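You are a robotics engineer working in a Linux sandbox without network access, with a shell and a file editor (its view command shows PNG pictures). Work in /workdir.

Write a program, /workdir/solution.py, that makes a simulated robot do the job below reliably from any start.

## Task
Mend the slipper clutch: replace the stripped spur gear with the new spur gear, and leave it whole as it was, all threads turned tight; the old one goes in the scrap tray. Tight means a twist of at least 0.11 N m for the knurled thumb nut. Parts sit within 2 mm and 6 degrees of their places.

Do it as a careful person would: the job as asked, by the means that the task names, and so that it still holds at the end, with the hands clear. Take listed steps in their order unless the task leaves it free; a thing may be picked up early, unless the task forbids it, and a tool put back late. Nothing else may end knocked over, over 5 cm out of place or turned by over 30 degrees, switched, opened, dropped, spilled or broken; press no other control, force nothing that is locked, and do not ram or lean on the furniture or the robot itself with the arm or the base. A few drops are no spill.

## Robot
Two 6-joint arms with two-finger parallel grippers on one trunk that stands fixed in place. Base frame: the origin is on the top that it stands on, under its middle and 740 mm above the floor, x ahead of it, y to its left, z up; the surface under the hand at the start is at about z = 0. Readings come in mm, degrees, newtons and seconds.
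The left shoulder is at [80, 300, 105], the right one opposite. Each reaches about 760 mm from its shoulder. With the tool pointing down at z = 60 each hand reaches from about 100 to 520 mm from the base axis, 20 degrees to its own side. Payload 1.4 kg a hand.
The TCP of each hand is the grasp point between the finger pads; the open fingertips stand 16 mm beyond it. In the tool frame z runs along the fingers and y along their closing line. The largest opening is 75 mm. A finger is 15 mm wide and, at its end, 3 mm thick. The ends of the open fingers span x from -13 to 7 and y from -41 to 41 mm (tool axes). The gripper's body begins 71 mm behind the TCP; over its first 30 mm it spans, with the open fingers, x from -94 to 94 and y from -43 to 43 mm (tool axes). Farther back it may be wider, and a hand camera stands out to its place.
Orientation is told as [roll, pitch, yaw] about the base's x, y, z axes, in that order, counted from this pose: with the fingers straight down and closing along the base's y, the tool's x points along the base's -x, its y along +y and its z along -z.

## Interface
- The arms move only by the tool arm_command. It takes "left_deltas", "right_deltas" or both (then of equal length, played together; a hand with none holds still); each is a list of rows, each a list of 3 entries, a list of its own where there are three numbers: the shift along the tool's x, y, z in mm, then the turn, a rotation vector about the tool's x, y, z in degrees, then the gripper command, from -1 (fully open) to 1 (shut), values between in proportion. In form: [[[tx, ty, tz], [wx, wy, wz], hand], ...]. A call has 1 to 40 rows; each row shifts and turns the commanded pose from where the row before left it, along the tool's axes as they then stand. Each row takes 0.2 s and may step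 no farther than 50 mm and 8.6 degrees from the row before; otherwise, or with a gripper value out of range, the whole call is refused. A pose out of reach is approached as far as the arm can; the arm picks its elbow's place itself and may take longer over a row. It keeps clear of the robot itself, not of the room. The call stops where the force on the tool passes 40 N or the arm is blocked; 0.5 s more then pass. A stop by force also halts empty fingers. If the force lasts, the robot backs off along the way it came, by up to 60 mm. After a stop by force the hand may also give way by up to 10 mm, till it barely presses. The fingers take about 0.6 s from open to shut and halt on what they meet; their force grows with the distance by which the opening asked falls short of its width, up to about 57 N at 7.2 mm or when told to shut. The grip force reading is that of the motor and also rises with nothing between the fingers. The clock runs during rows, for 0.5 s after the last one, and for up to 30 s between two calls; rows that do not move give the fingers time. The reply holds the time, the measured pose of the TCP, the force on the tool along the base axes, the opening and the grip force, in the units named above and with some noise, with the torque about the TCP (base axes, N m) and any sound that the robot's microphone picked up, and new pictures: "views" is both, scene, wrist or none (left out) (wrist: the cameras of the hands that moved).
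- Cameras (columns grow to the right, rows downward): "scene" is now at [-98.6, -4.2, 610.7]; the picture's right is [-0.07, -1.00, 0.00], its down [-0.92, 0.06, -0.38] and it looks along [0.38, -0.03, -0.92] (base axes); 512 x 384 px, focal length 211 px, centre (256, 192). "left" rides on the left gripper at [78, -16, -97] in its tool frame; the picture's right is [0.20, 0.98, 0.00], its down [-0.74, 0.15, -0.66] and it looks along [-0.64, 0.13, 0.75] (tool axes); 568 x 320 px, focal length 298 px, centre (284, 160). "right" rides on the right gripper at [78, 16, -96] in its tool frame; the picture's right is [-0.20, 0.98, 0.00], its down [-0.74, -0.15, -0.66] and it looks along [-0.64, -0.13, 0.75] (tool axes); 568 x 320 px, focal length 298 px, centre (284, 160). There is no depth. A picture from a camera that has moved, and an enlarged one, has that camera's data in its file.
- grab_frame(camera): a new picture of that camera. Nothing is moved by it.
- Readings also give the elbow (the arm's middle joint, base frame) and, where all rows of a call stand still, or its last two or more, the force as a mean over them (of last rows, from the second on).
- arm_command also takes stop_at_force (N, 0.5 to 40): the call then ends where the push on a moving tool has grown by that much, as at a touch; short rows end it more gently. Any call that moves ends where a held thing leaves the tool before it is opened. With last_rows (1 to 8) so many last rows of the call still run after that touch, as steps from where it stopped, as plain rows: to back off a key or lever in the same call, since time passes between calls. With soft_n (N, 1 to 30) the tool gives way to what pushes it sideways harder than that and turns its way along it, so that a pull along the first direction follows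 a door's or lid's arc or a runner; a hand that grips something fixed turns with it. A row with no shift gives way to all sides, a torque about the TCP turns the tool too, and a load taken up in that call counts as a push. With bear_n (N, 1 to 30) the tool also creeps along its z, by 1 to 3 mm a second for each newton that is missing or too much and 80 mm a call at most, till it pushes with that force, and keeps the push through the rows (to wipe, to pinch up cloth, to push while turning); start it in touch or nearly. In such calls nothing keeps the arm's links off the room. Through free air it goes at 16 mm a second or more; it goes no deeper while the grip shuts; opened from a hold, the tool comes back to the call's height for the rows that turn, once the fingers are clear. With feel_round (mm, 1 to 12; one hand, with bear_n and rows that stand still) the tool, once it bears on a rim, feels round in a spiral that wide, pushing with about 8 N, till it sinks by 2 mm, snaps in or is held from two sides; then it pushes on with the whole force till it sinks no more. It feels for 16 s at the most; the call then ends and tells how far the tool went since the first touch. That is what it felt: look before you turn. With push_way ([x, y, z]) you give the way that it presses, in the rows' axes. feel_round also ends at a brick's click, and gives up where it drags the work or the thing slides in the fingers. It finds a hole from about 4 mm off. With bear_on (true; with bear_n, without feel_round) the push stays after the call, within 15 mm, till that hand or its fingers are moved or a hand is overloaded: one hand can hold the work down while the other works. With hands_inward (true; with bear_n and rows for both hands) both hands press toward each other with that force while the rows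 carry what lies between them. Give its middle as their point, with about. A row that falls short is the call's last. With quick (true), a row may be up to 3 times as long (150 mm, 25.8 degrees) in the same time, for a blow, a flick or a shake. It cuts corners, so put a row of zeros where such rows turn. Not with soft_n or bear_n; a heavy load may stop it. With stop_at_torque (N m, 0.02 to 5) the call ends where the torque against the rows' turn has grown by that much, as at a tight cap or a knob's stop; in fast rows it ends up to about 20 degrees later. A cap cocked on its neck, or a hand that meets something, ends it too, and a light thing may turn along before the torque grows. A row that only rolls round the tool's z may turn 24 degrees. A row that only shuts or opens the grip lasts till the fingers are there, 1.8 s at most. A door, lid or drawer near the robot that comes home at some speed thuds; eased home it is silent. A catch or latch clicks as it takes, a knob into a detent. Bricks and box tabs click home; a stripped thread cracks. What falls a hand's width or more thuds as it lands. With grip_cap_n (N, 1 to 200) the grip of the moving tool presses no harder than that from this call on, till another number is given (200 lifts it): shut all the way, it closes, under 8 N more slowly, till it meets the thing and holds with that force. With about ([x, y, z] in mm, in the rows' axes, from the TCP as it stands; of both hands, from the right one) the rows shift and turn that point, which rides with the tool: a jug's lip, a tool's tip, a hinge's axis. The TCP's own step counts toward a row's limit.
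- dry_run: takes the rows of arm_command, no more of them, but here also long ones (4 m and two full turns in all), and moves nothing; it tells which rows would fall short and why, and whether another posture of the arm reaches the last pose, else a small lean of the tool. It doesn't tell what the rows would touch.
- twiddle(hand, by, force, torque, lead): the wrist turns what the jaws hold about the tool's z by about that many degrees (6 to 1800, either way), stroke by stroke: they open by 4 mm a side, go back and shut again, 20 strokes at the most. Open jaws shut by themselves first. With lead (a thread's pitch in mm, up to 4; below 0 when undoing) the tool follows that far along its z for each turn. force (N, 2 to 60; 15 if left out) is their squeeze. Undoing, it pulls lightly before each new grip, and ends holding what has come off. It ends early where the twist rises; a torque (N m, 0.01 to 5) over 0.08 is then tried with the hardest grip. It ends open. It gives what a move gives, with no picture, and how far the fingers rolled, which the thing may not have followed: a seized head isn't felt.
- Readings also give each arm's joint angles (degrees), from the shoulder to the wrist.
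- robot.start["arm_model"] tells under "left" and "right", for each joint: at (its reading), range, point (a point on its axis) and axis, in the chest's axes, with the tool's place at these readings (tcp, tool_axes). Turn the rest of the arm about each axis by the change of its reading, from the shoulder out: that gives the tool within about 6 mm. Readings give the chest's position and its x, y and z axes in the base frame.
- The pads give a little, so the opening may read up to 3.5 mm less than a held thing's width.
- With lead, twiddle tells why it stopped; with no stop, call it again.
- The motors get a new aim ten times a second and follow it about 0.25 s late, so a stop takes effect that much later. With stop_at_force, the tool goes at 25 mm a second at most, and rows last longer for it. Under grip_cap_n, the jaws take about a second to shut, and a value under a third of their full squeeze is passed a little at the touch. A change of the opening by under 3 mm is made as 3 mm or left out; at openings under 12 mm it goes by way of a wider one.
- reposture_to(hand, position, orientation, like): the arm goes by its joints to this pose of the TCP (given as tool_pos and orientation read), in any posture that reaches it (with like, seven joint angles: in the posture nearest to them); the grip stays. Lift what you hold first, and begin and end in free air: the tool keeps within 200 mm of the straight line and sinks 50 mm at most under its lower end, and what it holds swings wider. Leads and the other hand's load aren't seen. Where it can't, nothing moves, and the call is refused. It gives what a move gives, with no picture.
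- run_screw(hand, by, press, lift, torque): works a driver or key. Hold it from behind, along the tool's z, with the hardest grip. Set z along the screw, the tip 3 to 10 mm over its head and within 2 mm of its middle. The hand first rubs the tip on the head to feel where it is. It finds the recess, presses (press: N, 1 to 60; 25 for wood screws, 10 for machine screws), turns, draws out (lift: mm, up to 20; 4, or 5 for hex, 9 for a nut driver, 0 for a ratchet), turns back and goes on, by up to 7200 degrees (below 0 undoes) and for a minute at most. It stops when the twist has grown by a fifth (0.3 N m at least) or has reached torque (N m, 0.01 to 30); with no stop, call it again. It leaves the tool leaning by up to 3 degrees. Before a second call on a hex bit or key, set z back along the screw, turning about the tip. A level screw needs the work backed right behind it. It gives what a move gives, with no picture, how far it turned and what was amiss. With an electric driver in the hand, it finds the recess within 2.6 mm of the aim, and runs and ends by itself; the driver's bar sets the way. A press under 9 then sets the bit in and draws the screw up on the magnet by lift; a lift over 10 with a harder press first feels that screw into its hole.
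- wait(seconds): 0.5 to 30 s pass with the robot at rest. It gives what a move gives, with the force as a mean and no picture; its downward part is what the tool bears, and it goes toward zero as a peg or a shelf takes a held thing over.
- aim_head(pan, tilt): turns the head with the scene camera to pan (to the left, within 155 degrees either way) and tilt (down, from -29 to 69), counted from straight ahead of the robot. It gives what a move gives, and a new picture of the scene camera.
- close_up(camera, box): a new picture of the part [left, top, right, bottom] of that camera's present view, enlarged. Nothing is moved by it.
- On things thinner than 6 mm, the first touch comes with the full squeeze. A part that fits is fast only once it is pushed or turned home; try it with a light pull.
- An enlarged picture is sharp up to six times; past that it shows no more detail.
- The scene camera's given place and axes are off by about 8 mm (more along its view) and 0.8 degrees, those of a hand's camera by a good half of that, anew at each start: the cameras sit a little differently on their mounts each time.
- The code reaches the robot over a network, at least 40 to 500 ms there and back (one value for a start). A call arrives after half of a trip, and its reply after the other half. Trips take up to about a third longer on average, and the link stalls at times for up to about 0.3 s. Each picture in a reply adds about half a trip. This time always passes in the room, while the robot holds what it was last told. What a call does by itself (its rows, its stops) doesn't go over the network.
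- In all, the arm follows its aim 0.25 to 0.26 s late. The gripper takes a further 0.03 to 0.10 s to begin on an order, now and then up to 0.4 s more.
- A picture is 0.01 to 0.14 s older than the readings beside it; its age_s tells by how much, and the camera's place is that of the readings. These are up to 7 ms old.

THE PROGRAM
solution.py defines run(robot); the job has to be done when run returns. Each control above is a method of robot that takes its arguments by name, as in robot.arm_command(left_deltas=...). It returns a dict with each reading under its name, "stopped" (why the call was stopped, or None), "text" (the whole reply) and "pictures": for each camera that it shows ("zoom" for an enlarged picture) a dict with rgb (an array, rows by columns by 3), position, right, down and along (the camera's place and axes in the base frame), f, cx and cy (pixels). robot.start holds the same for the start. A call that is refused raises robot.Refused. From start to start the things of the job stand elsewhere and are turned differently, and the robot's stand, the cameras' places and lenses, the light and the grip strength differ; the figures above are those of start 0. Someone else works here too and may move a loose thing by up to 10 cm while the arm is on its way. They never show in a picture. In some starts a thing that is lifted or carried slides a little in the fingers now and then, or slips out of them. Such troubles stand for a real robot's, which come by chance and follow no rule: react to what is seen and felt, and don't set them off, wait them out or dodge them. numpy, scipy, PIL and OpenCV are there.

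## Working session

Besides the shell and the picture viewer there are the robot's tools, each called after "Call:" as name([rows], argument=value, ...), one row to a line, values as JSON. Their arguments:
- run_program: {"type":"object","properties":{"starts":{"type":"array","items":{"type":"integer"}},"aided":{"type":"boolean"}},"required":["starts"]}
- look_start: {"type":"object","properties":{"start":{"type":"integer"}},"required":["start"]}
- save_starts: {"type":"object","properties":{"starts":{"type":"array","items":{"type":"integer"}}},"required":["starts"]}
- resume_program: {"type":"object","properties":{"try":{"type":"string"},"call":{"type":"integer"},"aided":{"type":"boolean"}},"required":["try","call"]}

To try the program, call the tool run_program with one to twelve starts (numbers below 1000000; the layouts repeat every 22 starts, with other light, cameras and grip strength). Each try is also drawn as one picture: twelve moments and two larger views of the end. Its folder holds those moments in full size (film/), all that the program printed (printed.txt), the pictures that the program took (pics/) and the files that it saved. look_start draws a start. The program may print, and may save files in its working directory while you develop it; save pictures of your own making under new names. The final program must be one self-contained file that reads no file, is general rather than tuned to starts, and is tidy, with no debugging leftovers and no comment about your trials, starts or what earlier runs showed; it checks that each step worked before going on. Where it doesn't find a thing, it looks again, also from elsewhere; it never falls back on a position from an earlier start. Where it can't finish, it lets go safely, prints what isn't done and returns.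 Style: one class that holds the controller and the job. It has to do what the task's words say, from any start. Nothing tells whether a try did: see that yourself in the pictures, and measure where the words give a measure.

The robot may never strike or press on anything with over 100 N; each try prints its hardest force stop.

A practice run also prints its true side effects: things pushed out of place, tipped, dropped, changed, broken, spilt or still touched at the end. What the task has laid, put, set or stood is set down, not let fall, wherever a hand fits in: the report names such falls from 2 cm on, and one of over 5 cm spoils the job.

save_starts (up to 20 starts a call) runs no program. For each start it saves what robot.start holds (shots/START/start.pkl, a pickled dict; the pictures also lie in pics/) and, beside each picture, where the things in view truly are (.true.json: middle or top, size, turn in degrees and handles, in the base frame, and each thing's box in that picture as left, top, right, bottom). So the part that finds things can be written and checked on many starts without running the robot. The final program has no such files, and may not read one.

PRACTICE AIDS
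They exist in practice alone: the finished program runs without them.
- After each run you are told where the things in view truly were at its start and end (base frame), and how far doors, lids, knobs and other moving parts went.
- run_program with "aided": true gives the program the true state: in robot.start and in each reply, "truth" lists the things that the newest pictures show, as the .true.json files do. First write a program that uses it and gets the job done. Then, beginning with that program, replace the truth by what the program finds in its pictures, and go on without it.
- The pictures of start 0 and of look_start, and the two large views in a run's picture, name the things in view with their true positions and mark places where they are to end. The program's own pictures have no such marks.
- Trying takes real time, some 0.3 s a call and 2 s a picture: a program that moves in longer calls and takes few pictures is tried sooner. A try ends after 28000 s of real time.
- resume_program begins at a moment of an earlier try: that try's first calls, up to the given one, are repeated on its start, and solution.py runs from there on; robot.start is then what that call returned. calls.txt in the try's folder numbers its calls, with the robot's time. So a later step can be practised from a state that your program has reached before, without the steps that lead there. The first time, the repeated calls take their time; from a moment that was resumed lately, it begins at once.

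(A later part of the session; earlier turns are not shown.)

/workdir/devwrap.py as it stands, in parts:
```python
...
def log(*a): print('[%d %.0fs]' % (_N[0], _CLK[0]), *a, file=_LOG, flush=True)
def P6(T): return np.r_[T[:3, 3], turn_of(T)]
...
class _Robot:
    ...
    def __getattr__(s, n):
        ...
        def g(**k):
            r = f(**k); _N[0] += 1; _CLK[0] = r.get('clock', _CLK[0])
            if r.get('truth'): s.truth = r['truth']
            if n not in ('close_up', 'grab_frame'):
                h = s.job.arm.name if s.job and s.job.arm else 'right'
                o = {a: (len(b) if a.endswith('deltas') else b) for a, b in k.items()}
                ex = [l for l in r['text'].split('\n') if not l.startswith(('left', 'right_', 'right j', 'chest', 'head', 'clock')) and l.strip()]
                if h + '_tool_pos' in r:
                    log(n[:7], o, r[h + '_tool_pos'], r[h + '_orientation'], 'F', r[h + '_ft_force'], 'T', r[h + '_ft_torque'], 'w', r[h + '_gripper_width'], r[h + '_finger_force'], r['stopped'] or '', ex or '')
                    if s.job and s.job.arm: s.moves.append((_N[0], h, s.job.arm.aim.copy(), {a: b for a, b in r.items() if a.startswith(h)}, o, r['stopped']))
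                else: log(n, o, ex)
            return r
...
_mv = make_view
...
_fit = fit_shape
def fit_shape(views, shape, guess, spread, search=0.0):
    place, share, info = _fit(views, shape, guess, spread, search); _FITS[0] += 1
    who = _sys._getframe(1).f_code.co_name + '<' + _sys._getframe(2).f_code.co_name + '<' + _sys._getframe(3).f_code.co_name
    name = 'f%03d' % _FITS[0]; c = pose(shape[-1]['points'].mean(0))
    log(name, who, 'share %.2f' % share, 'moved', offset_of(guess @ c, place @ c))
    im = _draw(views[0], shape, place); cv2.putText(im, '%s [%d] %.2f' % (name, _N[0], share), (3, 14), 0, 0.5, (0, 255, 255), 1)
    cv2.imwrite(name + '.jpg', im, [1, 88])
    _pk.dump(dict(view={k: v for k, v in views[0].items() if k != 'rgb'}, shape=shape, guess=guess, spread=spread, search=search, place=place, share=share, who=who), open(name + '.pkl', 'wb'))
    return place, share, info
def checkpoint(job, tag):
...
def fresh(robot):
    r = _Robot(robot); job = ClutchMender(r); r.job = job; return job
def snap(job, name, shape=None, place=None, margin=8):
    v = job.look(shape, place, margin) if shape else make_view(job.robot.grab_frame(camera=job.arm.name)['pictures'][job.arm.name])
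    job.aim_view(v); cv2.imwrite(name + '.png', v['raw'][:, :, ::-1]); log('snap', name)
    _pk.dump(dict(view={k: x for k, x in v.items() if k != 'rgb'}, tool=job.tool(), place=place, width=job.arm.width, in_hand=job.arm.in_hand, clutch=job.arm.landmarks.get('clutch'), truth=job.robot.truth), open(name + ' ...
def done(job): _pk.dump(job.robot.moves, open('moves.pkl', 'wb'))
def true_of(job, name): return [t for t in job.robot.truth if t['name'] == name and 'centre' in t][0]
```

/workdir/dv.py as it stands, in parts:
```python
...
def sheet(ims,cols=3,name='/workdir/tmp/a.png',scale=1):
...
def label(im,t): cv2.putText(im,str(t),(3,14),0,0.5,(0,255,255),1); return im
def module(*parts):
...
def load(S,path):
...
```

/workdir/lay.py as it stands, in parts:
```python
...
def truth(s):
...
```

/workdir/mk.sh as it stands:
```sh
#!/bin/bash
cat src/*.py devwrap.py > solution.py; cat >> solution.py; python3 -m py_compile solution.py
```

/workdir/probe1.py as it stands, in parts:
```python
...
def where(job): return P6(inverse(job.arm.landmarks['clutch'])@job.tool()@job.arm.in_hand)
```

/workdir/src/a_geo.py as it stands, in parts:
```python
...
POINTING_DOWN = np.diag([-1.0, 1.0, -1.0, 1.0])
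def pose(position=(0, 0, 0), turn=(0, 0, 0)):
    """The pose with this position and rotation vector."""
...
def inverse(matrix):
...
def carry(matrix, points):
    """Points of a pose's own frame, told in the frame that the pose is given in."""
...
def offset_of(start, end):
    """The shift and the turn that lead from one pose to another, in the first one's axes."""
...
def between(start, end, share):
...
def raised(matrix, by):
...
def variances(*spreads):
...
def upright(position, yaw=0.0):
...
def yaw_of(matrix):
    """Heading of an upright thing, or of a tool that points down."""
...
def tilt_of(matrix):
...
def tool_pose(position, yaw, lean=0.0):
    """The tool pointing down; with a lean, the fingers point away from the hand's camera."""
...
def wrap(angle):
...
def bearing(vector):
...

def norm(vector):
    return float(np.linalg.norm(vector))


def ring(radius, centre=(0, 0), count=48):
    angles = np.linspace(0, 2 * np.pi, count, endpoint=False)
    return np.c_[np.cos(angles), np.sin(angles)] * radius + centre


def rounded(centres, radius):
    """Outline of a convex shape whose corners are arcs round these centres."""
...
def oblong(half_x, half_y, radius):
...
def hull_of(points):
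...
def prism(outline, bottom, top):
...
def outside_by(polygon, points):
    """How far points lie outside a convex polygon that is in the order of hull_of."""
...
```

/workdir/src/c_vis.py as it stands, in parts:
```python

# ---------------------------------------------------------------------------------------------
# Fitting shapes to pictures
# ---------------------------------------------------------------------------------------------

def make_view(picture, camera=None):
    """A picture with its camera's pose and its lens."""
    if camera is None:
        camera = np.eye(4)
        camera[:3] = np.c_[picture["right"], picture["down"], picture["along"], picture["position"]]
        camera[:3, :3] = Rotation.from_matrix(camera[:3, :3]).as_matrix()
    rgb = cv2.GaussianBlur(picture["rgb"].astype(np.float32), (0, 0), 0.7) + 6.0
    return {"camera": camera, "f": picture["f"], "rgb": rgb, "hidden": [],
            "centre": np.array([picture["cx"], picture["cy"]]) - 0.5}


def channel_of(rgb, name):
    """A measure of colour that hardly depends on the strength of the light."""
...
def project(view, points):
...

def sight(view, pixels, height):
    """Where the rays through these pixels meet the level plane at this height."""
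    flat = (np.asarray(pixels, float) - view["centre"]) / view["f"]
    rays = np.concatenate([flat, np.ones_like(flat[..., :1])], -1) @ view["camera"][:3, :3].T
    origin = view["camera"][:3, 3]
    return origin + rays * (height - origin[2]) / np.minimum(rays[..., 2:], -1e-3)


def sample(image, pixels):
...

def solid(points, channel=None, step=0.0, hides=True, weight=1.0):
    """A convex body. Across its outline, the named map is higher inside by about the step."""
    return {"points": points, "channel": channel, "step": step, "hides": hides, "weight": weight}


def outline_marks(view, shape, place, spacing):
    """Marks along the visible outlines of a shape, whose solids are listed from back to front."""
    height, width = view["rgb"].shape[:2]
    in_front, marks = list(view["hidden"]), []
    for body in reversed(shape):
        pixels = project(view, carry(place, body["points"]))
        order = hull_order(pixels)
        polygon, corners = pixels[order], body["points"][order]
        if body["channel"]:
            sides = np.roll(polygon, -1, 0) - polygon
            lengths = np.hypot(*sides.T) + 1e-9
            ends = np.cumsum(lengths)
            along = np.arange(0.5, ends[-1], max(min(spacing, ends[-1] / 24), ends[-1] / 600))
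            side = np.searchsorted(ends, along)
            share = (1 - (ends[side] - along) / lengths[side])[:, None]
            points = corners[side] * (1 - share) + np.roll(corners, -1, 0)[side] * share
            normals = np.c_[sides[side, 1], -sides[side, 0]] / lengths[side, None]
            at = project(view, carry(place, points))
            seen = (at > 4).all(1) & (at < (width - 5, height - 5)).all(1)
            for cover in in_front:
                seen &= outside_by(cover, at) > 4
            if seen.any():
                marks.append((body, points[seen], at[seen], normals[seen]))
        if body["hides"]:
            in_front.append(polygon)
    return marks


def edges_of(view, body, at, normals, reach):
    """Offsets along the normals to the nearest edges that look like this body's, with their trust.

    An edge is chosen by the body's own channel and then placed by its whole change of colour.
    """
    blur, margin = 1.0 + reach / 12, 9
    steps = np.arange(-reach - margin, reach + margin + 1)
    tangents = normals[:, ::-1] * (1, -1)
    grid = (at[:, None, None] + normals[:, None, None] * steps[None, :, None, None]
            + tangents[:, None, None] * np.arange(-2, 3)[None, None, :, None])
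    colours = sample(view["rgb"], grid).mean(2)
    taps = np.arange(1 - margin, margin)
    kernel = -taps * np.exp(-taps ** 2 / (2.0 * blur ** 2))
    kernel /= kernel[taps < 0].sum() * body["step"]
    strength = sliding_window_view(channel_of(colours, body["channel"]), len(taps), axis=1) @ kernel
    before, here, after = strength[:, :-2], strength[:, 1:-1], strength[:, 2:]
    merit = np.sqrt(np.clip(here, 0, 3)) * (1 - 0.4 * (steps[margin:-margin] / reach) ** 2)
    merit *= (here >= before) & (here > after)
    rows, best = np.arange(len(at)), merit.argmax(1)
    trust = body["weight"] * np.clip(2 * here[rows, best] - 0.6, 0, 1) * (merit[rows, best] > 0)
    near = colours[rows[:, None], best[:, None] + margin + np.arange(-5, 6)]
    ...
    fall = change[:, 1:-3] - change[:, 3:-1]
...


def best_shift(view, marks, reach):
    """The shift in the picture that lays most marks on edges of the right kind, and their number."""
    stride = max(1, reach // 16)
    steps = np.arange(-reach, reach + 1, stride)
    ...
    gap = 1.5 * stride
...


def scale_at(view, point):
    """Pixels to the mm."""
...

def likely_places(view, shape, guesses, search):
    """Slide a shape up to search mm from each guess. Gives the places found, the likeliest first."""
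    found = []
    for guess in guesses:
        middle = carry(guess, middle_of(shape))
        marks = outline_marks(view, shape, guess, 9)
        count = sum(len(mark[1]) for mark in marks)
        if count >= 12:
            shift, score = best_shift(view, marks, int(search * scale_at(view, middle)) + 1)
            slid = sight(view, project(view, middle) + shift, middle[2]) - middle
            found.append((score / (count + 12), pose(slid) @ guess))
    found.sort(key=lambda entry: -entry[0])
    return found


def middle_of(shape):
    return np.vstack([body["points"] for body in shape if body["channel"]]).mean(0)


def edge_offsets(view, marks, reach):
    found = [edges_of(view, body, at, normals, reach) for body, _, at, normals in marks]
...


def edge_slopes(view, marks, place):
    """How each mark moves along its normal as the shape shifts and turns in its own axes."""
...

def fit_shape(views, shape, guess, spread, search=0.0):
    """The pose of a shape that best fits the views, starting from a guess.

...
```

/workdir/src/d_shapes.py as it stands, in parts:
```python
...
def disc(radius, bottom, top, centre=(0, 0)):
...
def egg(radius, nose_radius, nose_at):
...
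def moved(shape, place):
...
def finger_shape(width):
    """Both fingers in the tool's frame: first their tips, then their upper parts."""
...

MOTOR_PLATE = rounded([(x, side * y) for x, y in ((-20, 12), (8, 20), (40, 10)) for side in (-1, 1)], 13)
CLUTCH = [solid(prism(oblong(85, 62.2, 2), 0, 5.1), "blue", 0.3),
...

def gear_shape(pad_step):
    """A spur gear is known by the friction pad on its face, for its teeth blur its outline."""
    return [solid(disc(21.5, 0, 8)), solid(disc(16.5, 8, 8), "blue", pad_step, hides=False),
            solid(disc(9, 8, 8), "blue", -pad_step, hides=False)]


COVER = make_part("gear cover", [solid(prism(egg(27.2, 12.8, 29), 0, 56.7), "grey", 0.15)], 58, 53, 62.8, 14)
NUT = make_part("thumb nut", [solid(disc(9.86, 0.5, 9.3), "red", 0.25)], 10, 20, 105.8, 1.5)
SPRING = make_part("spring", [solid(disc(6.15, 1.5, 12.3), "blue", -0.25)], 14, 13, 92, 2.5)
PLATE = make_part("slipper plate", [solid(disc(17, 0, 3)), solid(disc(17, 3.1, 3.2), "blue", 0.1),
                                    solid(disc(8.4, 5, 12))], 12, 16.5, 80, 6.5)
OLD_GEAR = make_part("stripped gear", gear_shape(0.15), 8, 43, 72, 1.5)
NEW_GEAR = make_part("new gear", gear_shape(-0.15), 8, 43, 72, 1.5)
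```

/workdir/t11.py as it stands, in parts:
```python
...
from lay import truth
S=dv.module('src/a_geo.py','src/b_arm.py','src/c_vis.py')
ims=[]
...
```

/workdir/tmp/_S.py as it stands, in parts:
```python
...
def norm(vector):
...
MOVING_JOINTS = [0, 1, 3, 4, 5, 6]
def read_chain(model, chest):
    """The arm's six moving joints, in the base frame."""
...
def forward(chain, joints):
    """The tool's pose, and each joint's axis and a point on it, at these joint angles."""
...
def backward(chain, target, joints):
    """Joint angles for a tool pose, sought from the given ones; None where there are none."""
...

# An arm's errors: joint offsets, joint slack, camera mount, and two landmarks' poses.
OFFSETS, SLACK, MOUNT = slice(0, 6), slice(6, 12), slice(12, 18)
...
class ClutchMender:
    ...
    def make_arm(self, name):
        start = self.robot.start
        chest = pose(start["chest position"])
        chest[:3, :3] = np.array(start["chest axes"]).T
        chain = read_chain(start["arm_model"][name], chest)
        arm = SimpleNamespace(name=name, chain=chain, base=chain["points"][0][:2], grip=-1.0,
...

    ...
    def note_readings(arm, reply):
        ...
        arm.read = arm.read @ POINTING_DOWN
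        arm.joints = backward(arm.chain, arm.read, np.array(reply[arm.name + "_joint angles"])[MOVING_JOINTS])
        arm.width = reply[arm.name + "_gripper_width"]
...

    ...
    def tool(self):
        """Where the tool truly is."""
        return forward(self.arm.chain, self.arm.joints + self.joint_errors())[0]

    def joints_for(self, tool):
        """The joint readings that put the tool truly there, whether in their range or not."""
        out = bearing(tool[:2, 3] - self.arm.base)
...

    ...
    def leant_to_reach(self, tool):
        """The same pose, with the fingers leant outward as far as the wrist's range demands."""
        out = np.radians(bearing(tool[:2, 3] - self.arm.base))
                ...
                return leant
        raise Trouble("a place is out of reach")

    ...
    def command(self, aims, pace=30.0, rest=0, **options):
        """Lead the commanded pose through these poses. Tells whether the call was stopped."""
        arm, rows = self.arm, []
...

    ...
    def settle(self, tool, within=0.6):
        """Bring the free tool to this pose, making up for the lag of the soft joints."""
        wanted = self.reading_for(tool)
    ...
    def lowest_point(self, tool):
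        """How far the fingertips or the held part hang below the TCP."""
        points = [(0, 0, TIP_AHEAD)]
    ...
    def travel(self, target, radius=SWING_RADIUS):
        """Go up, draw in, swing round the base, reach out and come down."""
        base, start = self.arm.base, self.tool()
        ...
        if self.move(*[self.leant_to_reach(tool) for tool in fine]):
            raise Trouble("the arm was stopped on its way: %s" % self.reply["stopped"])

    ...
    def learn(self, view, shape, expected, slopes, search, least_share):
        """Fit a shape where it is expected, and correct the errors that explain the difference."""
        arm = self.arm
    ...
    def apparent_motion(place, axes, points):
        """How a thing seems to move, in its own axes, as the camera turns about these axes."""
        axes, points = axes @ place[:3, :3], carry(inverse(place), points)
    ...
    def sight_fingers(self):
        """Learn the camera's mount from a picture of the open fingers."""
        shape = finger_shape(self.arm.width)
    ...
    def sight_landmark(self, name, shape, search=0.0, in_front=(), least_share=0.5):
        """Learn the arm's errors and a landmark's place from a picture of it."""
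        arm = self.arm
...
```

View /workdir/tmp/a.png

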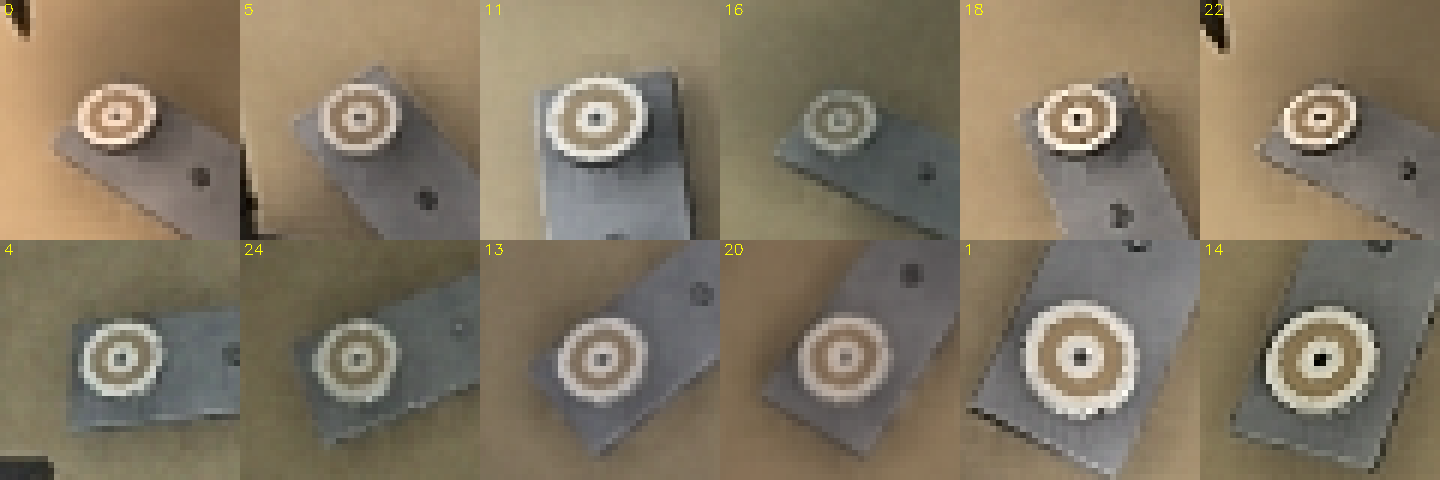

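```bash
cd /workdir && cat > t17.py <<'EOF'
import dv,numpy as np,cv2,pickle,lay,sys
S=dv.module(); ims=[]
xs=np.arange(-200,701,5.0); ys=np.arange(-700,701,5.0)
G=np.stack([*np.meshgrid(xs,ys,indexing='ij'),np.zeros((len(xs),len(ys)))],-1)
def bare(v,c):
    px=S.project(v,G); col=S.sample(v['rgb'],px); h,w=v['rgb'].shape[:2]
    hue=np.stack([S.channel_of(col,n) for n in ('blue','red')],-1); inside=(px>0).all(-1)&(px<(w-1,h-1)).all(-1)
    d=np.linalg.norm(G[...,:2]-c,axis=-1); ref=np.median(hue[inside&(d>110)&(d<220)],0)
    return inside&(np.abs(hue-ref)<(0.09,0.07)).all(-1),col
for s in map(int,sys.argv[1:]):
    d=pickle.load(open(f'shots/{s}/start.pkl','rb')); v=S.make_view(d['pictures']['scene']); c=np.array(lay.truth(s)['gear cover']['centre'][:2])
    m,col=bare(v,c); cl=cv2.distanceTransform(m.astype(np.uint8),cv2.DIST_L2,5)*5
    im=cv2.convertScaleAbs(col[:,:,::-1],alpha=115/col.mean()); im[~m]//=2; im[cl>55]=(0,160,0); im[cl>75]=(0,255,0)
    im=np.ascontiguousarray(cv2.resize(im,None,fx=1.8,fy=1.8,interpolation=cv2.INTER_NEAREST)[::-1,::-1]); P=lambda p:(int((700-p[1])/5*1.8),int((700-p[0])/5*1.8))
    B=(60,300) if s%22 in (0,5,11,16,18,21) else (60,-300)
    for r in (160,320): cv2.circle(im,P(B),int(r/5*1.8),(255,255,255),1)
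    cv2.circle(im,P(c),int(150/5*1.8),(0,0,255),1)
    ims.append(dv.label(im,s))
dv.sheet(ims,3)
EOF
python3 t17.py 0 5 11 16 18 21 1 2 4 6 9 10
```

```text
(no output)
```

View /workdir/tmp/a.png

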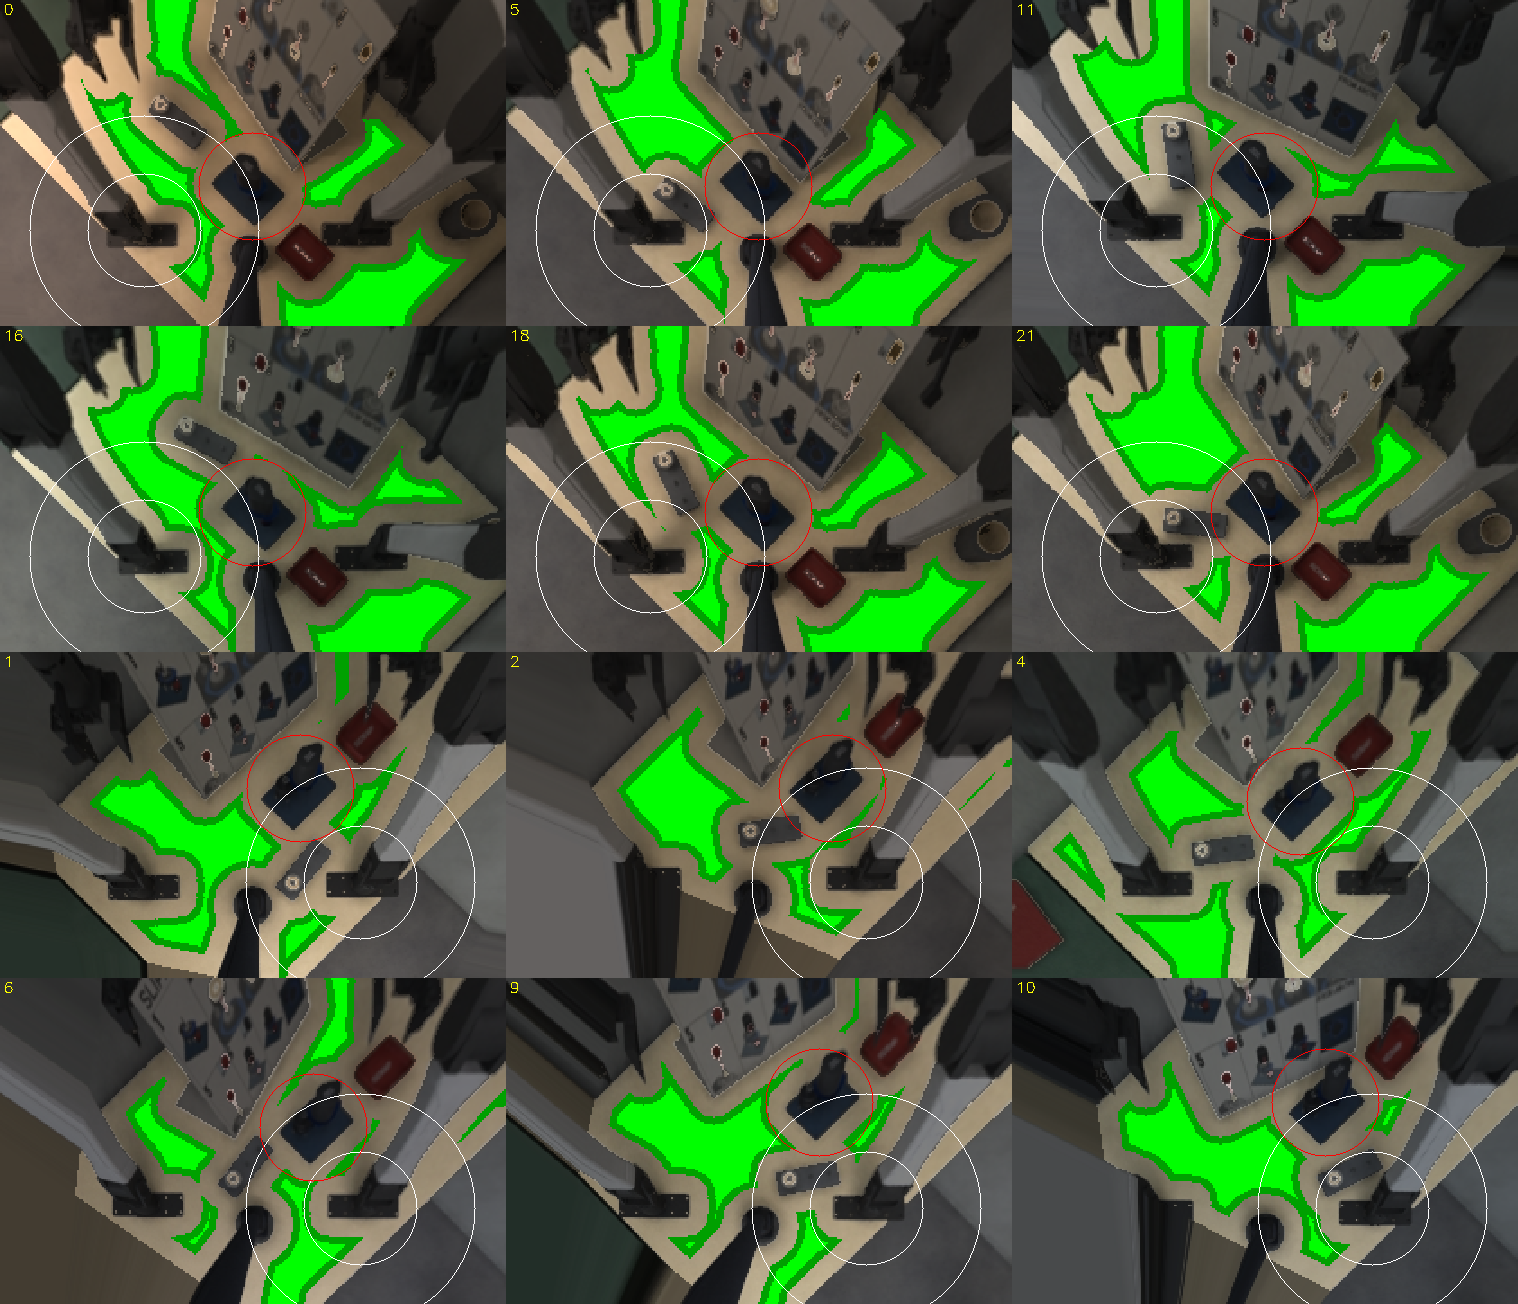

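```bash
cd /workdir && mkdir -p old && cp -r src old/src_ctx2 && cp devwrap.py old/ && python3 - <<'EOF'
s=open('src/a_geo.py').read()
s=s.replace('''def norm(vector):''','''def heading(angle):
    return np.array([np.cos(np.radians(angle)), np.sin(np.radians(angle))])


def norm(vector):''')
s=s.replace('''def ring(radius''','''def apart(first, second):
    """The level distance between two poses."""
    return norm(first[:2, 3] - second[:2, 3])


def ring(radius''')
open('src/a_geo.py','w').write(s)

s=open('src/c_vis.py').read()
s=s.replace('''def sight(view''','''def in_picture(view, pixels, border=0):
    height, width = view["rgb"].shape[:2]
    return (pixels > border).all(-1) & (pixels < (width - 1 - border, height - 1 - border)).all(-1)


def sight(view''')
s=s.replace('''    height, width = view["rgb"].shape[:2]
    in_front, marks''','''    in_front, marks''').replace("seen = (at > 4).all(1) & (at < (width - 5, height - 5)).all(1)","seen = in_picture(view, at, 4)")
s=s.replace("stride = max(1, reach // 16)","stride = max(1, reach // 12)")
a=s.index('def likely_places'); b=s.index('def edge_offsets')
s=s[:a]+'''def likely_places(view, shape, guesses, search):
    """Slide a shape up to search mm from each guess. Gives distinct places, the likeliest first."""
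    found, places = [], []
    for guess in guesses:
        middle = carry(guess, points_of(shape).mean(0))
        marks = outline_marks(view, shape, guess, 9)
        count = sum(len(mark[1]) for mark in marks)
        if count >= 12:
            shift, score = best_shift(view, marks, int(search * scale_at(view, middle)) + 1)
            slid = sight(view, project(view, middle) + shift, middle[2]) - middle
            found.append((score / (count + 12), pose(slid) @ guess))
    for score, place in sorted(found, key=lambda entry: -entry[0]):
        if score > 0.3 and all(apart(place, other) > search for other in places):
            places.append(place)
    return places


'''+s[b:]
s=s.replace('''def outline_marks''','''def points_of(shape):
    return np.vstack([body["points"] for body in shape])


def outline_marks''')
a=s.index('def fit_shape')
s=s[:a]+'''def fit_shape(view, shape, guess, spread, search=0.0):
    """The pose of a shape that best fits a view, starting from a guess.

    spread is the covariance of the guess (three shifts and three turns in the shape's axes),
    search how many mm off it may appear. Gives the pose, the share of the outline that was
    confirmed and the information matrix of the measurement.
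    """
    place, prior = guess, np.linalg.inv(spread)
    scale = scale_at(view, carry(guess, points_of(shape).mean(0)))
    for reach in [None] * (search > 1.5) + [14, 14] * (search * scale > 30) + [8, 8, 5, 3, 3]:
        marks = outline_marks(view, shape, place, 6 if reach else 9)
        if sum(len(mark[1]) for mark in marks) < 12:
            return guess, 0.0, np.zeros((6, 6))
        slopes = edge_slopes(view, marks, place)
        if reach:
            offsets, trust = edge_offsets(view, marks, reach)
        else:
            offsets = np.vstack([mark[3] for mark in marks]) @ best_shift(view, marks, int(search * scale) + 1)[0]
            trust = np.ones(len(offsets))
        change = np.zeros(6)
        for _ in range(8):
            misses = offsets - slopes @ change
            weights = (trust / (1 + (misses / (0.3 * reach)) ** 2) ** 2 if reach else trust) / EDGE_VARIANCE
            information = slopes.T @ (slopes * weights[:, None])
            pull = slopes.T @ (weights * offsets) - prior @ offset_of(guess, place)
            change = np.linalg.solve(information + prior, pull)
        place = place @ pose(change[:3], change[3:])
    return place, float(np.mean((trust > 0.2) & (np.abs(misses) < 1.6))), information
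'''
s=s.replace('''# ---------------------------------------------------------------------------------------------

def make_view''','''# ---------------------------------------------------------------------------------------------

EDGE_VARIANCE = 1.5     # square pixels


def make_view''')
s=s.replace("def solid(points, channel=None, step=0.0, hides=True, weight=1.0):","def solid(points, channel=None, step=0.0, hides=True):").replace(', "hides": hides, "weight": weight}',', "hides": hides}').replace('trust = body["weight"] * np.clip','trust = np.clip')
s=s.replace('''def make_view(picture, camera=None):
    """A picture with its camera's pose and its lens."""
    if camera is None:
        camera = np.eye(4)
        camera[:3] = np.c_[picture["right"], picture["down"], picture["along"], picture["position"]]
        camera[:3, :3] = Rotation.from_matrix(camera[:3, :3]).as_matrix()
''','''def make_view(picture):
    """A picture with its camera's pose and its lens."""
    camera = pose(picture["position"])
    camera[:3, :3] = Rotation.from_matrix(np.c_[picture["right"], picture["down"], picture["along"]]).as_matrix()
''')
open('src/c_vis.py','w').write(s)

s=open('src/d_shapes.py').read()
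a=s.index('MOTOR_PLATE =')
s=s[:a]+'''def gear_shape(pad_step):
    """A spur gear is known by the friction pad on its face, for its teeth blur its outline."""
    return [solid(disc(21.5, 0, 8)), solid(disc(16.5, 8, 8), "blue", pad_step, hides=False),
            solid(disc(9, 8, 8), "blue", -pad_step, hides=False)]


def make_thing(name, shape, period=0, rough=0.0, **handling):
    """period is the turn after which it looks the same (0 if it is round), rough how many mm its
    distance may be misjudged by its outline."""
    extent = np.ptp(points_of(shape), axis=0)
    return SimpleNamespace(name=name, shape=shape, size=extent[:2].max(), height=extent[2],
                           period=period, rough=rough, **handling)


MOTOR_PLATE = rounded([(x, side * y) for x, y in ((-20, 12), (8, 20), (40, 10)) for side in (-1, 1)], 13)
CLUTCH = make_thing("clutch", [solid(prism(oblong(85, 62.2, 2), 0, 5.1), "blue", 0.3),
                               solid(disc(25, 8, 59, (-43, 22))),
                               solid(disc(15, 4, 60, (29, 0))),
                               solid(prism(MOTOR_PLATE, 60.4, 62.8), "blue", 0.25),
                               solid(disc(7.2, 71.2, 71.2, (-42.4, 22.2)), "light", 0.2),
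                               solid(prism(egg(23.8, 9.1, 29.3), 62.8, 65.3), "blue", -0.3),
                               solid(disc(7.5, 65, 81, (29.3, 0)))], period=360)
TRAY = make_thing("scrap tray", [solid(prism(oblong(65, 50, 12), 0, 25), "red", 0.25)], period=180, rough=5)

# The parts: their width in the grip, the height of their underside on the shaft, that of the
# fingertips above it, and how far the hand may be turned from the clutch's length beside them.
COVER = make_thing("gear cover", [solid(prism(egg(27.2, 12.8, 29), 0, 56.7), "grey", 0.15)], period=360, rough=1,
                   width=53, seat=62.8, tips=14, leeway=0)
NUT = make_thing("thumb nut", [solid(disc(9.86, 0.5, 9.3), "red", 0.25)], rough=1,
                 width=20, seat=105.8, tips=2.5, leeway=90)
SPRING = make_thing("spring", [solid(disc(6.15, 1.5, 12.3), "blue", -0.25)], rough=5,
                    width=13, seat=92, tips=3, leeway=90)
PLATE = make_thing("slipper plate", [solid(disc(17, 0, 3)), solid(disc(17, 3.1, 3.2), "blue", 0.1),
                                     solid(disc(8.4, 5, 12))], rough=2,
                   width=16.5, seat=80, tips=6.5, leeway=90)
OLD_GEAR = make_thing("stripped gear", gear_shape(0.15), width=43, seat=72, tips=1.5, leeway=30)
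NEW_GEAR = make_thing("new gear", gear_shape(-0.15), width=43, seat=72, tips=1.5, leeway=30)

SHAFT_TOP = 114.5
THREAD_START = 111.3    # height of the nut's underside where the threads meet
PITCH = 0.8
TRAY_FLOOR = 4.0
'''
open('src/d_shapes.py','w').write(s)
EOF
cat > src/e_ctl.py <<'EOF'


# ---------------------------------------------------------------------------------------------
# The controller and the job
# ---------------------------------------------------------------------------------------------

TIP_AHEAD = 15.7        # of the TCP
FULL_OPENING = 75.0
GRIP_FORCE = 40
HARDEST_GRIP = 200
TRAVEL_HEIGHT = 134.0   # of the lowest point of the hand and its load
STROKE = 200            # of the wrist on the nut
TIGHT_TWIST = 0.22      # N m: twice what is asked, and less than the fingers can give
HEAD_POSES = [(0, 62), (-30, 55), (30, 55)]

# An arm's errors: joint offsets, joint slack, camera mount, and two landmarks' poses.
OFFSETS, SLACK, MOUNT = slice(0, 6), slice(6, 12), slice(12, 18)
LANDMARKS = {"clutch": slice(18, 24), "thing": slice(24, 30)}
SLACK_SPREAD = np.array([0.15, 0.08, 0.08, 0.25, 0.15, 0.15])
FIT_FLOOR = variances(0.08, 0.08, 0.15, 0.05, 0.05, 0.05)

CELL = 5.0
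TABLE = np.stack(np.meshgrid(np.arange(-200, 700, CELL), np.arange(-700, 700, CELL), 0, indexing="ij"), -1)[:, :, 0]


class ClutchMender:
    """A step that fails raises RuntimeError; it is then tried again from what is seen."""

    def __init__(self, robot):
        self.robot = robot
        self.arms = [self.make_arm(name) for name in ("left", "right")]
        self.arm = self.arms[0]
        self.reply = robot.start
        self.scene = make_view(robot.start["pictures"]["scene"])
        self.bare = np.zeros(TABLE.shape[:2], bool)
        self.places = {}
        self.stack = [OLD_GEAR, PLATE, SPRING, NUT, COVER]

    # ----- Arms and their readings -----

    def make_arm(self, name):
        start = self.robot.start
        chest = pose(start["chest position"])
        chest[:3, :3] = np.array(start["chest axes"]).T
        chain = read_chain(start["arm_model"][name], chest)
        arm = SimpleNamespace(name=name, chain=chain, base=chain["points"][0][:2], grip=-1.0,
                              errors=np.zeros(12), landmarks={}, held=None, in_hand=None,
                              spread=np.zeros((30, 30)), last_look=chain["at"])
        self.note_readings(arm, start)
        arm.aim = arm.read
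        arm.home = bearing(arm.read[:2, 3] - arm.base)
        arm.lens = make_view(start["pictures"][name])
        arm.given_mount = inverse(arm.read) @ arm.lens["camera"]
        arm.mount = arm.given_mount
        arm.spread[:18, :18] = variances(*[2.0] * 6, *SLACK_SPREAD, 5, 5, 5, 0.4, 0.4, 0.4)
        return arm

    @staticmethod
    def note_readings(arm, reply):
        arm.read = pose(reply[arm.name + "_tool_pos"])
        arm.read[:3, :3] = Rotation.from_euler("xyz", reply[arm.name + "_orientation"], degrees=True).as_matrix()
        arm.read = arm.read @ POINTING_DOWN
        arm.joints = np.array(reply[arm.name + "_joint angles"])[MOVING_JOINTS]
        ClutchMender.refine_joints(arm)
        arm.width = reply[arm.name + "_gripper_width"]
        arm.twist = reply[arm.name + "_ft_torque"][2]

    @staticmethod
    def refine_joints(arm):
        """The tool's pose is read more finely than the joints are."""
        joints = backward(arm.chain, arm.read, arm.joints)
        if joints is not None:
            arm.joints = joints

    def joint_errors(self):
        return self.arm.errors[OFFSETS] + self.arm.errors[SLACK]

    def tool(self):
        """Where the tool truly is."""
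        return forward(self.arm.chain, self.arm.joints + self.joint_errors())[0]

    def outward(self, place):
        return bearing(place[:2, 3] - self.arm.base)

    def distance(self, place, arm=None):
        return norm(place[:2, 3] - (arm or self.arm).base)

    def joints_for(self, tool):
        """The joint readings that put the tool truly there, whether in their range or not."""
        out = self.outward(tool)
        joints = backward(self.arm.chain, tool, np.array([out, 10, 100, 60, 90, wrap(out - yaw_of(tool))]))
        return None if joints is None else joints - self.joint_errors()

    def reaches(self, tool):
        joints, (low, high) = self.joints_for(tool), self.arm.chain["range"].T
        return joints is not None and (joints > low + 1.5).all() and (joints < high - 1.5).all()

    def leant_to_reach(self, tool):
        """The same pose, with the fingers leant outward as far as the wrist's range demands."""
        axis = np.r_[heading(self.outward(tool) - 90), 0]
        for lean in range(0, 62, 2):
            leant = pose(turn=lean * axis) @ tool
            leant[:3, 3] = tool[:3, 3]
            if self.reaches(leant):
                return leant
        raise RuntimeError("a place is out of reach")

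    # ----- Moving -----

    def reading_for(self, tool):
        joints = self.joints_for(tool)
        if joints is None:
            raise RuntimeError("a place is out of reach")
        return forward(self.arm.chain, joints)[0]

    def rows_through(self, aims):
        steps = zip([self.arm.aim, *aims], aims)
        return [[*offset_of(start, end).reshape(2, 3).tolist(), self.arm.grip] for start, end in steps]

    def command(self, aims, pace=30.0, rest=0, **options):
        """Lead the commanded pose through these poses. Tells whether the call was stopped."""
        arm, steps = self.arm, []
        for start, end in zip([arm.aim, *aims], aims):
            offset = offset_of(start, end)
            count = int(max(norm(offset[:3]) / pace, norm(offset[3:]) / 8.4)) + 1
            steps += [between(start, end, (step + 1) / count) for step in range(count)]
        steps += [[arm.aim, *steps][-1]] * rest
        for first in range(0, len(steps), 40):
            rows = self.rows_through(steps[first:first + 40])
            self.reply = self.robot.arm_command(**{arm.name + "_deltas": rows}, **options)
            self.note_readings(arm, self.reply)
            stopped = bool(self.reply["stopped"]) or "out of reach" in self.reply["text"]
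            arm.aim = arm.read if stopped or "bear_n" in options else steps[first + len(rows) - 1]
            self.check_grip()
            if stopped:
                return True
        return False

    def move(self, *tools, **options):
        """Move the tool truly through these poses. Tells whether it was stopped."""
        return self.command([self.reading_for(tool) for tool in tools], **options)

    def go(self, *tools, **options):
        """Move along a way that ought to be free."""
        if self.move(*tools, **options):
            raise RuntimeError("the arm was stopped on its way")

    def settle(self, tool):
        """Bring the free tool to this pose, making up for the lag of the soft joints."""
        wanted = self.reading_for(tool)
        for _ in range(3):
            miss = offset_of(self.arm.read, wanted)
            if norm(miss[:3] * (1, 1, 0.7)) < 0.6 and norm(miss[3:5]) < 0.8:
                return
            self.command([self.arm.aim @ between(np.eye(4), inverse(self.arm.read) @ wanted, 0.6)])

    def hanging(self, tool):
        """How far the fingertips or the held part hang below the TCP."""
        points = [(0, 0, TIP_AHEAD)]
        if self.arm.held:
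            points += list(carry(self.arm.in_hand, points_of(self.arm.held.shape)))
        return tool[2, 3] - carry(tool, points)[:, 2].min()

    def route(self, target):
        """Go up, draw in, swing round the base, reach out and come down."""
        start = self.tool()
        height = TRAVEL_HEIGHT + max(self.hanging(start), self.hanging(target))
        radius = np.clip(min(self.distance(start), self.distance(target)), 150, 230)
        first, last = self.outward(start), self.outward(target)
        swing = [tool_pose((*(self.arm.base + radius * heading(out)), height), out)
                 for out in np.linspace(first, last, int(abs(last - first) / 15) + 2)]
        above = [raised(tool, max(0.0, height - tool[2, 3])) for tool in (start, target)]
        path = [start, above[0], *swing, above[1], target]
        return [self.leant_to_reach(between(a, b, share)) for a, b in zip(path, path[1:])
                for share in np.linspace(0, 1, int(norm(offset_of(a, b) * (1, 1, 1, 2, 2, 2)) / 28) + 2)[1:]
                if norm(offset_of(a, b)) > 1]

    def travel(self, target):
        self.go(*self.route(target))

    def can_get_to(self, tool, hover):
        """Whether the hand can come down to this pose from so far above it, clear of the robot."""
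        try:
            path = self.route(raised(tool, hover))
        except RuntimeError:
            return False
        aims = [self.reading_for(step) for step in path[::-(len(path) // 39 + 1)][::-1] + [tool]]
        return "every row is in reach" in self.robot.dry_run(**{self.arm.name + "_deltas": self.rows_through(aims)})["text"]

    def tucked(self, out):
        return tool_pose((*(self.arm.base + 150 * heading(out)), 160), out, 15)

    def stow(self):
        self.travel(self.tucked(self.arm.home))

    # ----- Gripping -----

    def open_to(self, width):
        self.arm.held = None
        self.arm.grip = float(np.clip(1 - 2 * width / FULL_OPENING, -1, 1))
        self.command([], rest=4)

    def close_on(self, part, place, force=GRIP_FORCE):
        arm = self.arm
        arm.grip = 1.0
        self.command([], rest=6, grip_cap_n=force)
        if not -4 < arm.width - part.width < 2.5:
            raise RuntimeError("the fingers missed the " + part.name)
        arm.held, arm.in_hand = part, inverse(self.tool()) @ place

    def check_grip(self):
        part = self.arm.held
        if part and self.arm.width < part.width - 5:
            self.places[part.name] = upright((*self.held_place()[:2, 3], 0))
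            self.arm.held = None
            raise RuntimeError("the %s slipped out of the fingers" % part.name)

    def held_place(self):
        return self.tool() @ self.arm.in_hand

    def holding_at(self, position, yaw):
        """The pose, with this yaw, in which the tool holds its part upright at this position."""
        tool = inverse(self.arm.in_hand)
        return upright(position, yaw - yaw_of(tool)) @ tool

    @staticmethod
    def grip_on(part, place, yaw, lean=0):
        tips = carry(place, (0, 0, part.tips + lean / 10))
        return tool_pose(tips, yaw, lean) @ pose((0, 0, -TIP_AHEAD))

    # ----- Looking -----

    def lens_of(self, camera):
        return self.scene if camera == "scene" else dict(self.arm.lens, camera=self.tool() @ self.arm.mount)

    def look(self, camera, points, margin):
        """An enlarged picture of these points, from the "scene" camera or the one on the "hand"."""
        lens = self.lens_of(camera)
        pixels, border = project(lens, points), margin * scale_at(lens, points.mean(0))
        size = np.array(lens["rgb"].shape[1::-1], float)
        low, high = np.clip(pixels.min(0) - border, 0, size), np.clip(pixels.max(0) + border, 0, size)
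        extent = size * np.clip(((high - low) / size).max(), 0.2, 1.0)
        corner = np.clip((low + high - extent) / 2, 0, size - extent)
        box = [int(round(value)) for value in (*corner, *(corner + extent))]
        reply = self.robot.close_up(camera=camera if camera == "scene" else self.arm.name, box=box)
        view = make_view(reply["pictures"]["zoom"])
        return view if camera == "scene" else self.place_view(view)

    def place_view(self, view):
        """Give a hand's view the camera's true place, and mask what the hand and its load hide."""
        arm = self.arm
        arm.read = view["camera"] @ inverse(arm.given_mount)
        self.refine_joints(arm)
        kept = np.exp(-np.abs(arm.joints - arm.last_look) / 8.0)
        arm.last_look = arm.joints
        arm.errors[SLACK] *= kept
        arm.spread[SLACK] *= kept[:, None]
        arm.spread[:, SLACK] *= kept
        arm.spread[SLACK, SLACK] += np.diag((1 - kept ** 2) * SLACK_SPREAD ** 2)
        view["camera"] = self.tool() @ arm.mount
        in_front = finger_shape(arm.width) + (moved(arm.held.shape, arm.in_hand) if arm.held else [])
        view["hidden"] = [hull_of(project(view, body["points"])) for body in moved(in_front, self.tool())]
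        return view

    def learn(self, view, shape, expected, slopes, search, least_share, rough=0.0):
        """Fit a shape where it is expected, and correct the errors that explain the difference."""
        arm, middle = self.arm, points_of(shape).mean(0)
        lever = np.eye(6)
        lever[:3, 3:] = np.radians(np.cross(middle, np.eye(3))).T
        ray = np.r_[middle - (inverse(expected) @ view["camera"])[:3, 3], 0, 0, 0]
        spread = (slopes @ arm.spread @ slopes.T + lever @ FIT_FLOOR @ lever.T
                  + np.outer(ray, ray) * (rough / norm(ray)) ** 2)
        place, share, information = fit_shape(view, shape, expected, spread, search)
        if share >= least_share:
            gain = arm.spread @ slopes.T
            change = gain @ np.linalg.solve(spread, offset_of(expected, place))
            arm.spread -= gain @ np.linalg.solve(np.eye(6) + information @ spread, information) @ gain.T
            arm.errors += change[:12]
            arm.mount = arm.mount @ pose(*change[MOUNT].reshape(2, 3))
            for name, landmark in arm.landmarks.items():
                arm.landmarks[name] = landmark @ pose(*change[LANDMARKS[name]].reshape(2, 3))
        return share >= least_share

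    @staticmethod
    def apparent_motion(place, axes, points):
        """How a thing seems to move, in its own axes, as the camera turns about these axes."""
        axes, points = axes @ place[:3, :3], carry(inverse(place), points)
        return -np.vstack([np.radians(np.cross(points, axes)).T, axes.T])

    def mount_slopes(self, view, place):
        slopes, camera = np.zeros((6, 30)), view["camera"]
        slopes[:3, 12:15] = -place[:3, :3].T @ camera[:3, :3]
        slopes[:, 15:18] = self.apparent_motion(place, camera[:3, :3].T, np.tile(camera[:3, 3], (3, 1)))
        return slopes

    def sight_fingers(self):
        """Learn the camera's mount from a picture of the open fingers."""
        shape = finger_shape(self.arm.width)
        view = self.look("hand", carry(self.tool(), points_of(shape[:2])), 12)
        view.update(camera=self.arm.mount, hidden=[])
        return self.learn(view, shape, np.eye(4), self.mount_slopes(view, np.eye(4)), 12, 0.7)

    def set_landmark(self, name, place, *spreads):
        arm, slot = self.arm, LANDMARKS[name]
        arm.landmarks[name] = place
        arm.spread[slot], arm.spread[:, slot] = 0, 0
        arm.spread[slot, slot] = variances(*spreads)

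    def sight_landmark(self, name, thing, search):
        """Learn the arm's errors and a landmark's place from a picture of it."""
        arm = self.arm
        expected = arm.landmarks[name]
        view = self.look("hand", carry(expected, points_of(thing.shape)), 4 + search)
        slopes = self.mount_slopes(view, expected)
        _, axes, points = forward(arm.chain, arm.joints + self.joint_errors())
        slopes[:, OFFSETS] = slopes[:, SLACK] = self.apparent_motion(expected, axes, points)
        slopes[:, LANDMARKS[name]] = np.eye(6)
        return self.learn(view, thing.shape, expected, slopes, search, 0.5, thing.rough)

    def assembly(self):
        """The clutch with the parts that are on it."""
        parts = [body for part in self.stack for body in moved(part.shape, pose((0, 0, part.seat)))]
        return make_thing(CLUTCH.name, CLUTCH.shape + parts, CLUTCH.period)

    def sight_clutch(self, search=4):
        return self.sight_landmark("clutch", self.assembly(), search)

    def sight_held(self):
        """See how the held part lies in the fingers, where it may have slid."""
        arm, part = self.arm, self.arm.held
        view = self.look("hand", carry(self.held_place(), points_of(part.shape)), 8)
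        view.update(camera=arm.mount, hidden=view["hidden"][:4])
        fits = [fit_shape(view, part.shape, arm.in_hand,
                          variances(*[doubt] * 3, 2 * doubt, 2 * doubt, 2 * doubt if part.period else 0.01), 2 * doubt)
                for doubt in (1, 4)]
        place, share, _ = fits[fits[1][1] > fits[0][1] + 0.1]
        if share > 0.4:
            arm.in_hand = place

    def sight_on_shaft(self, part, height):
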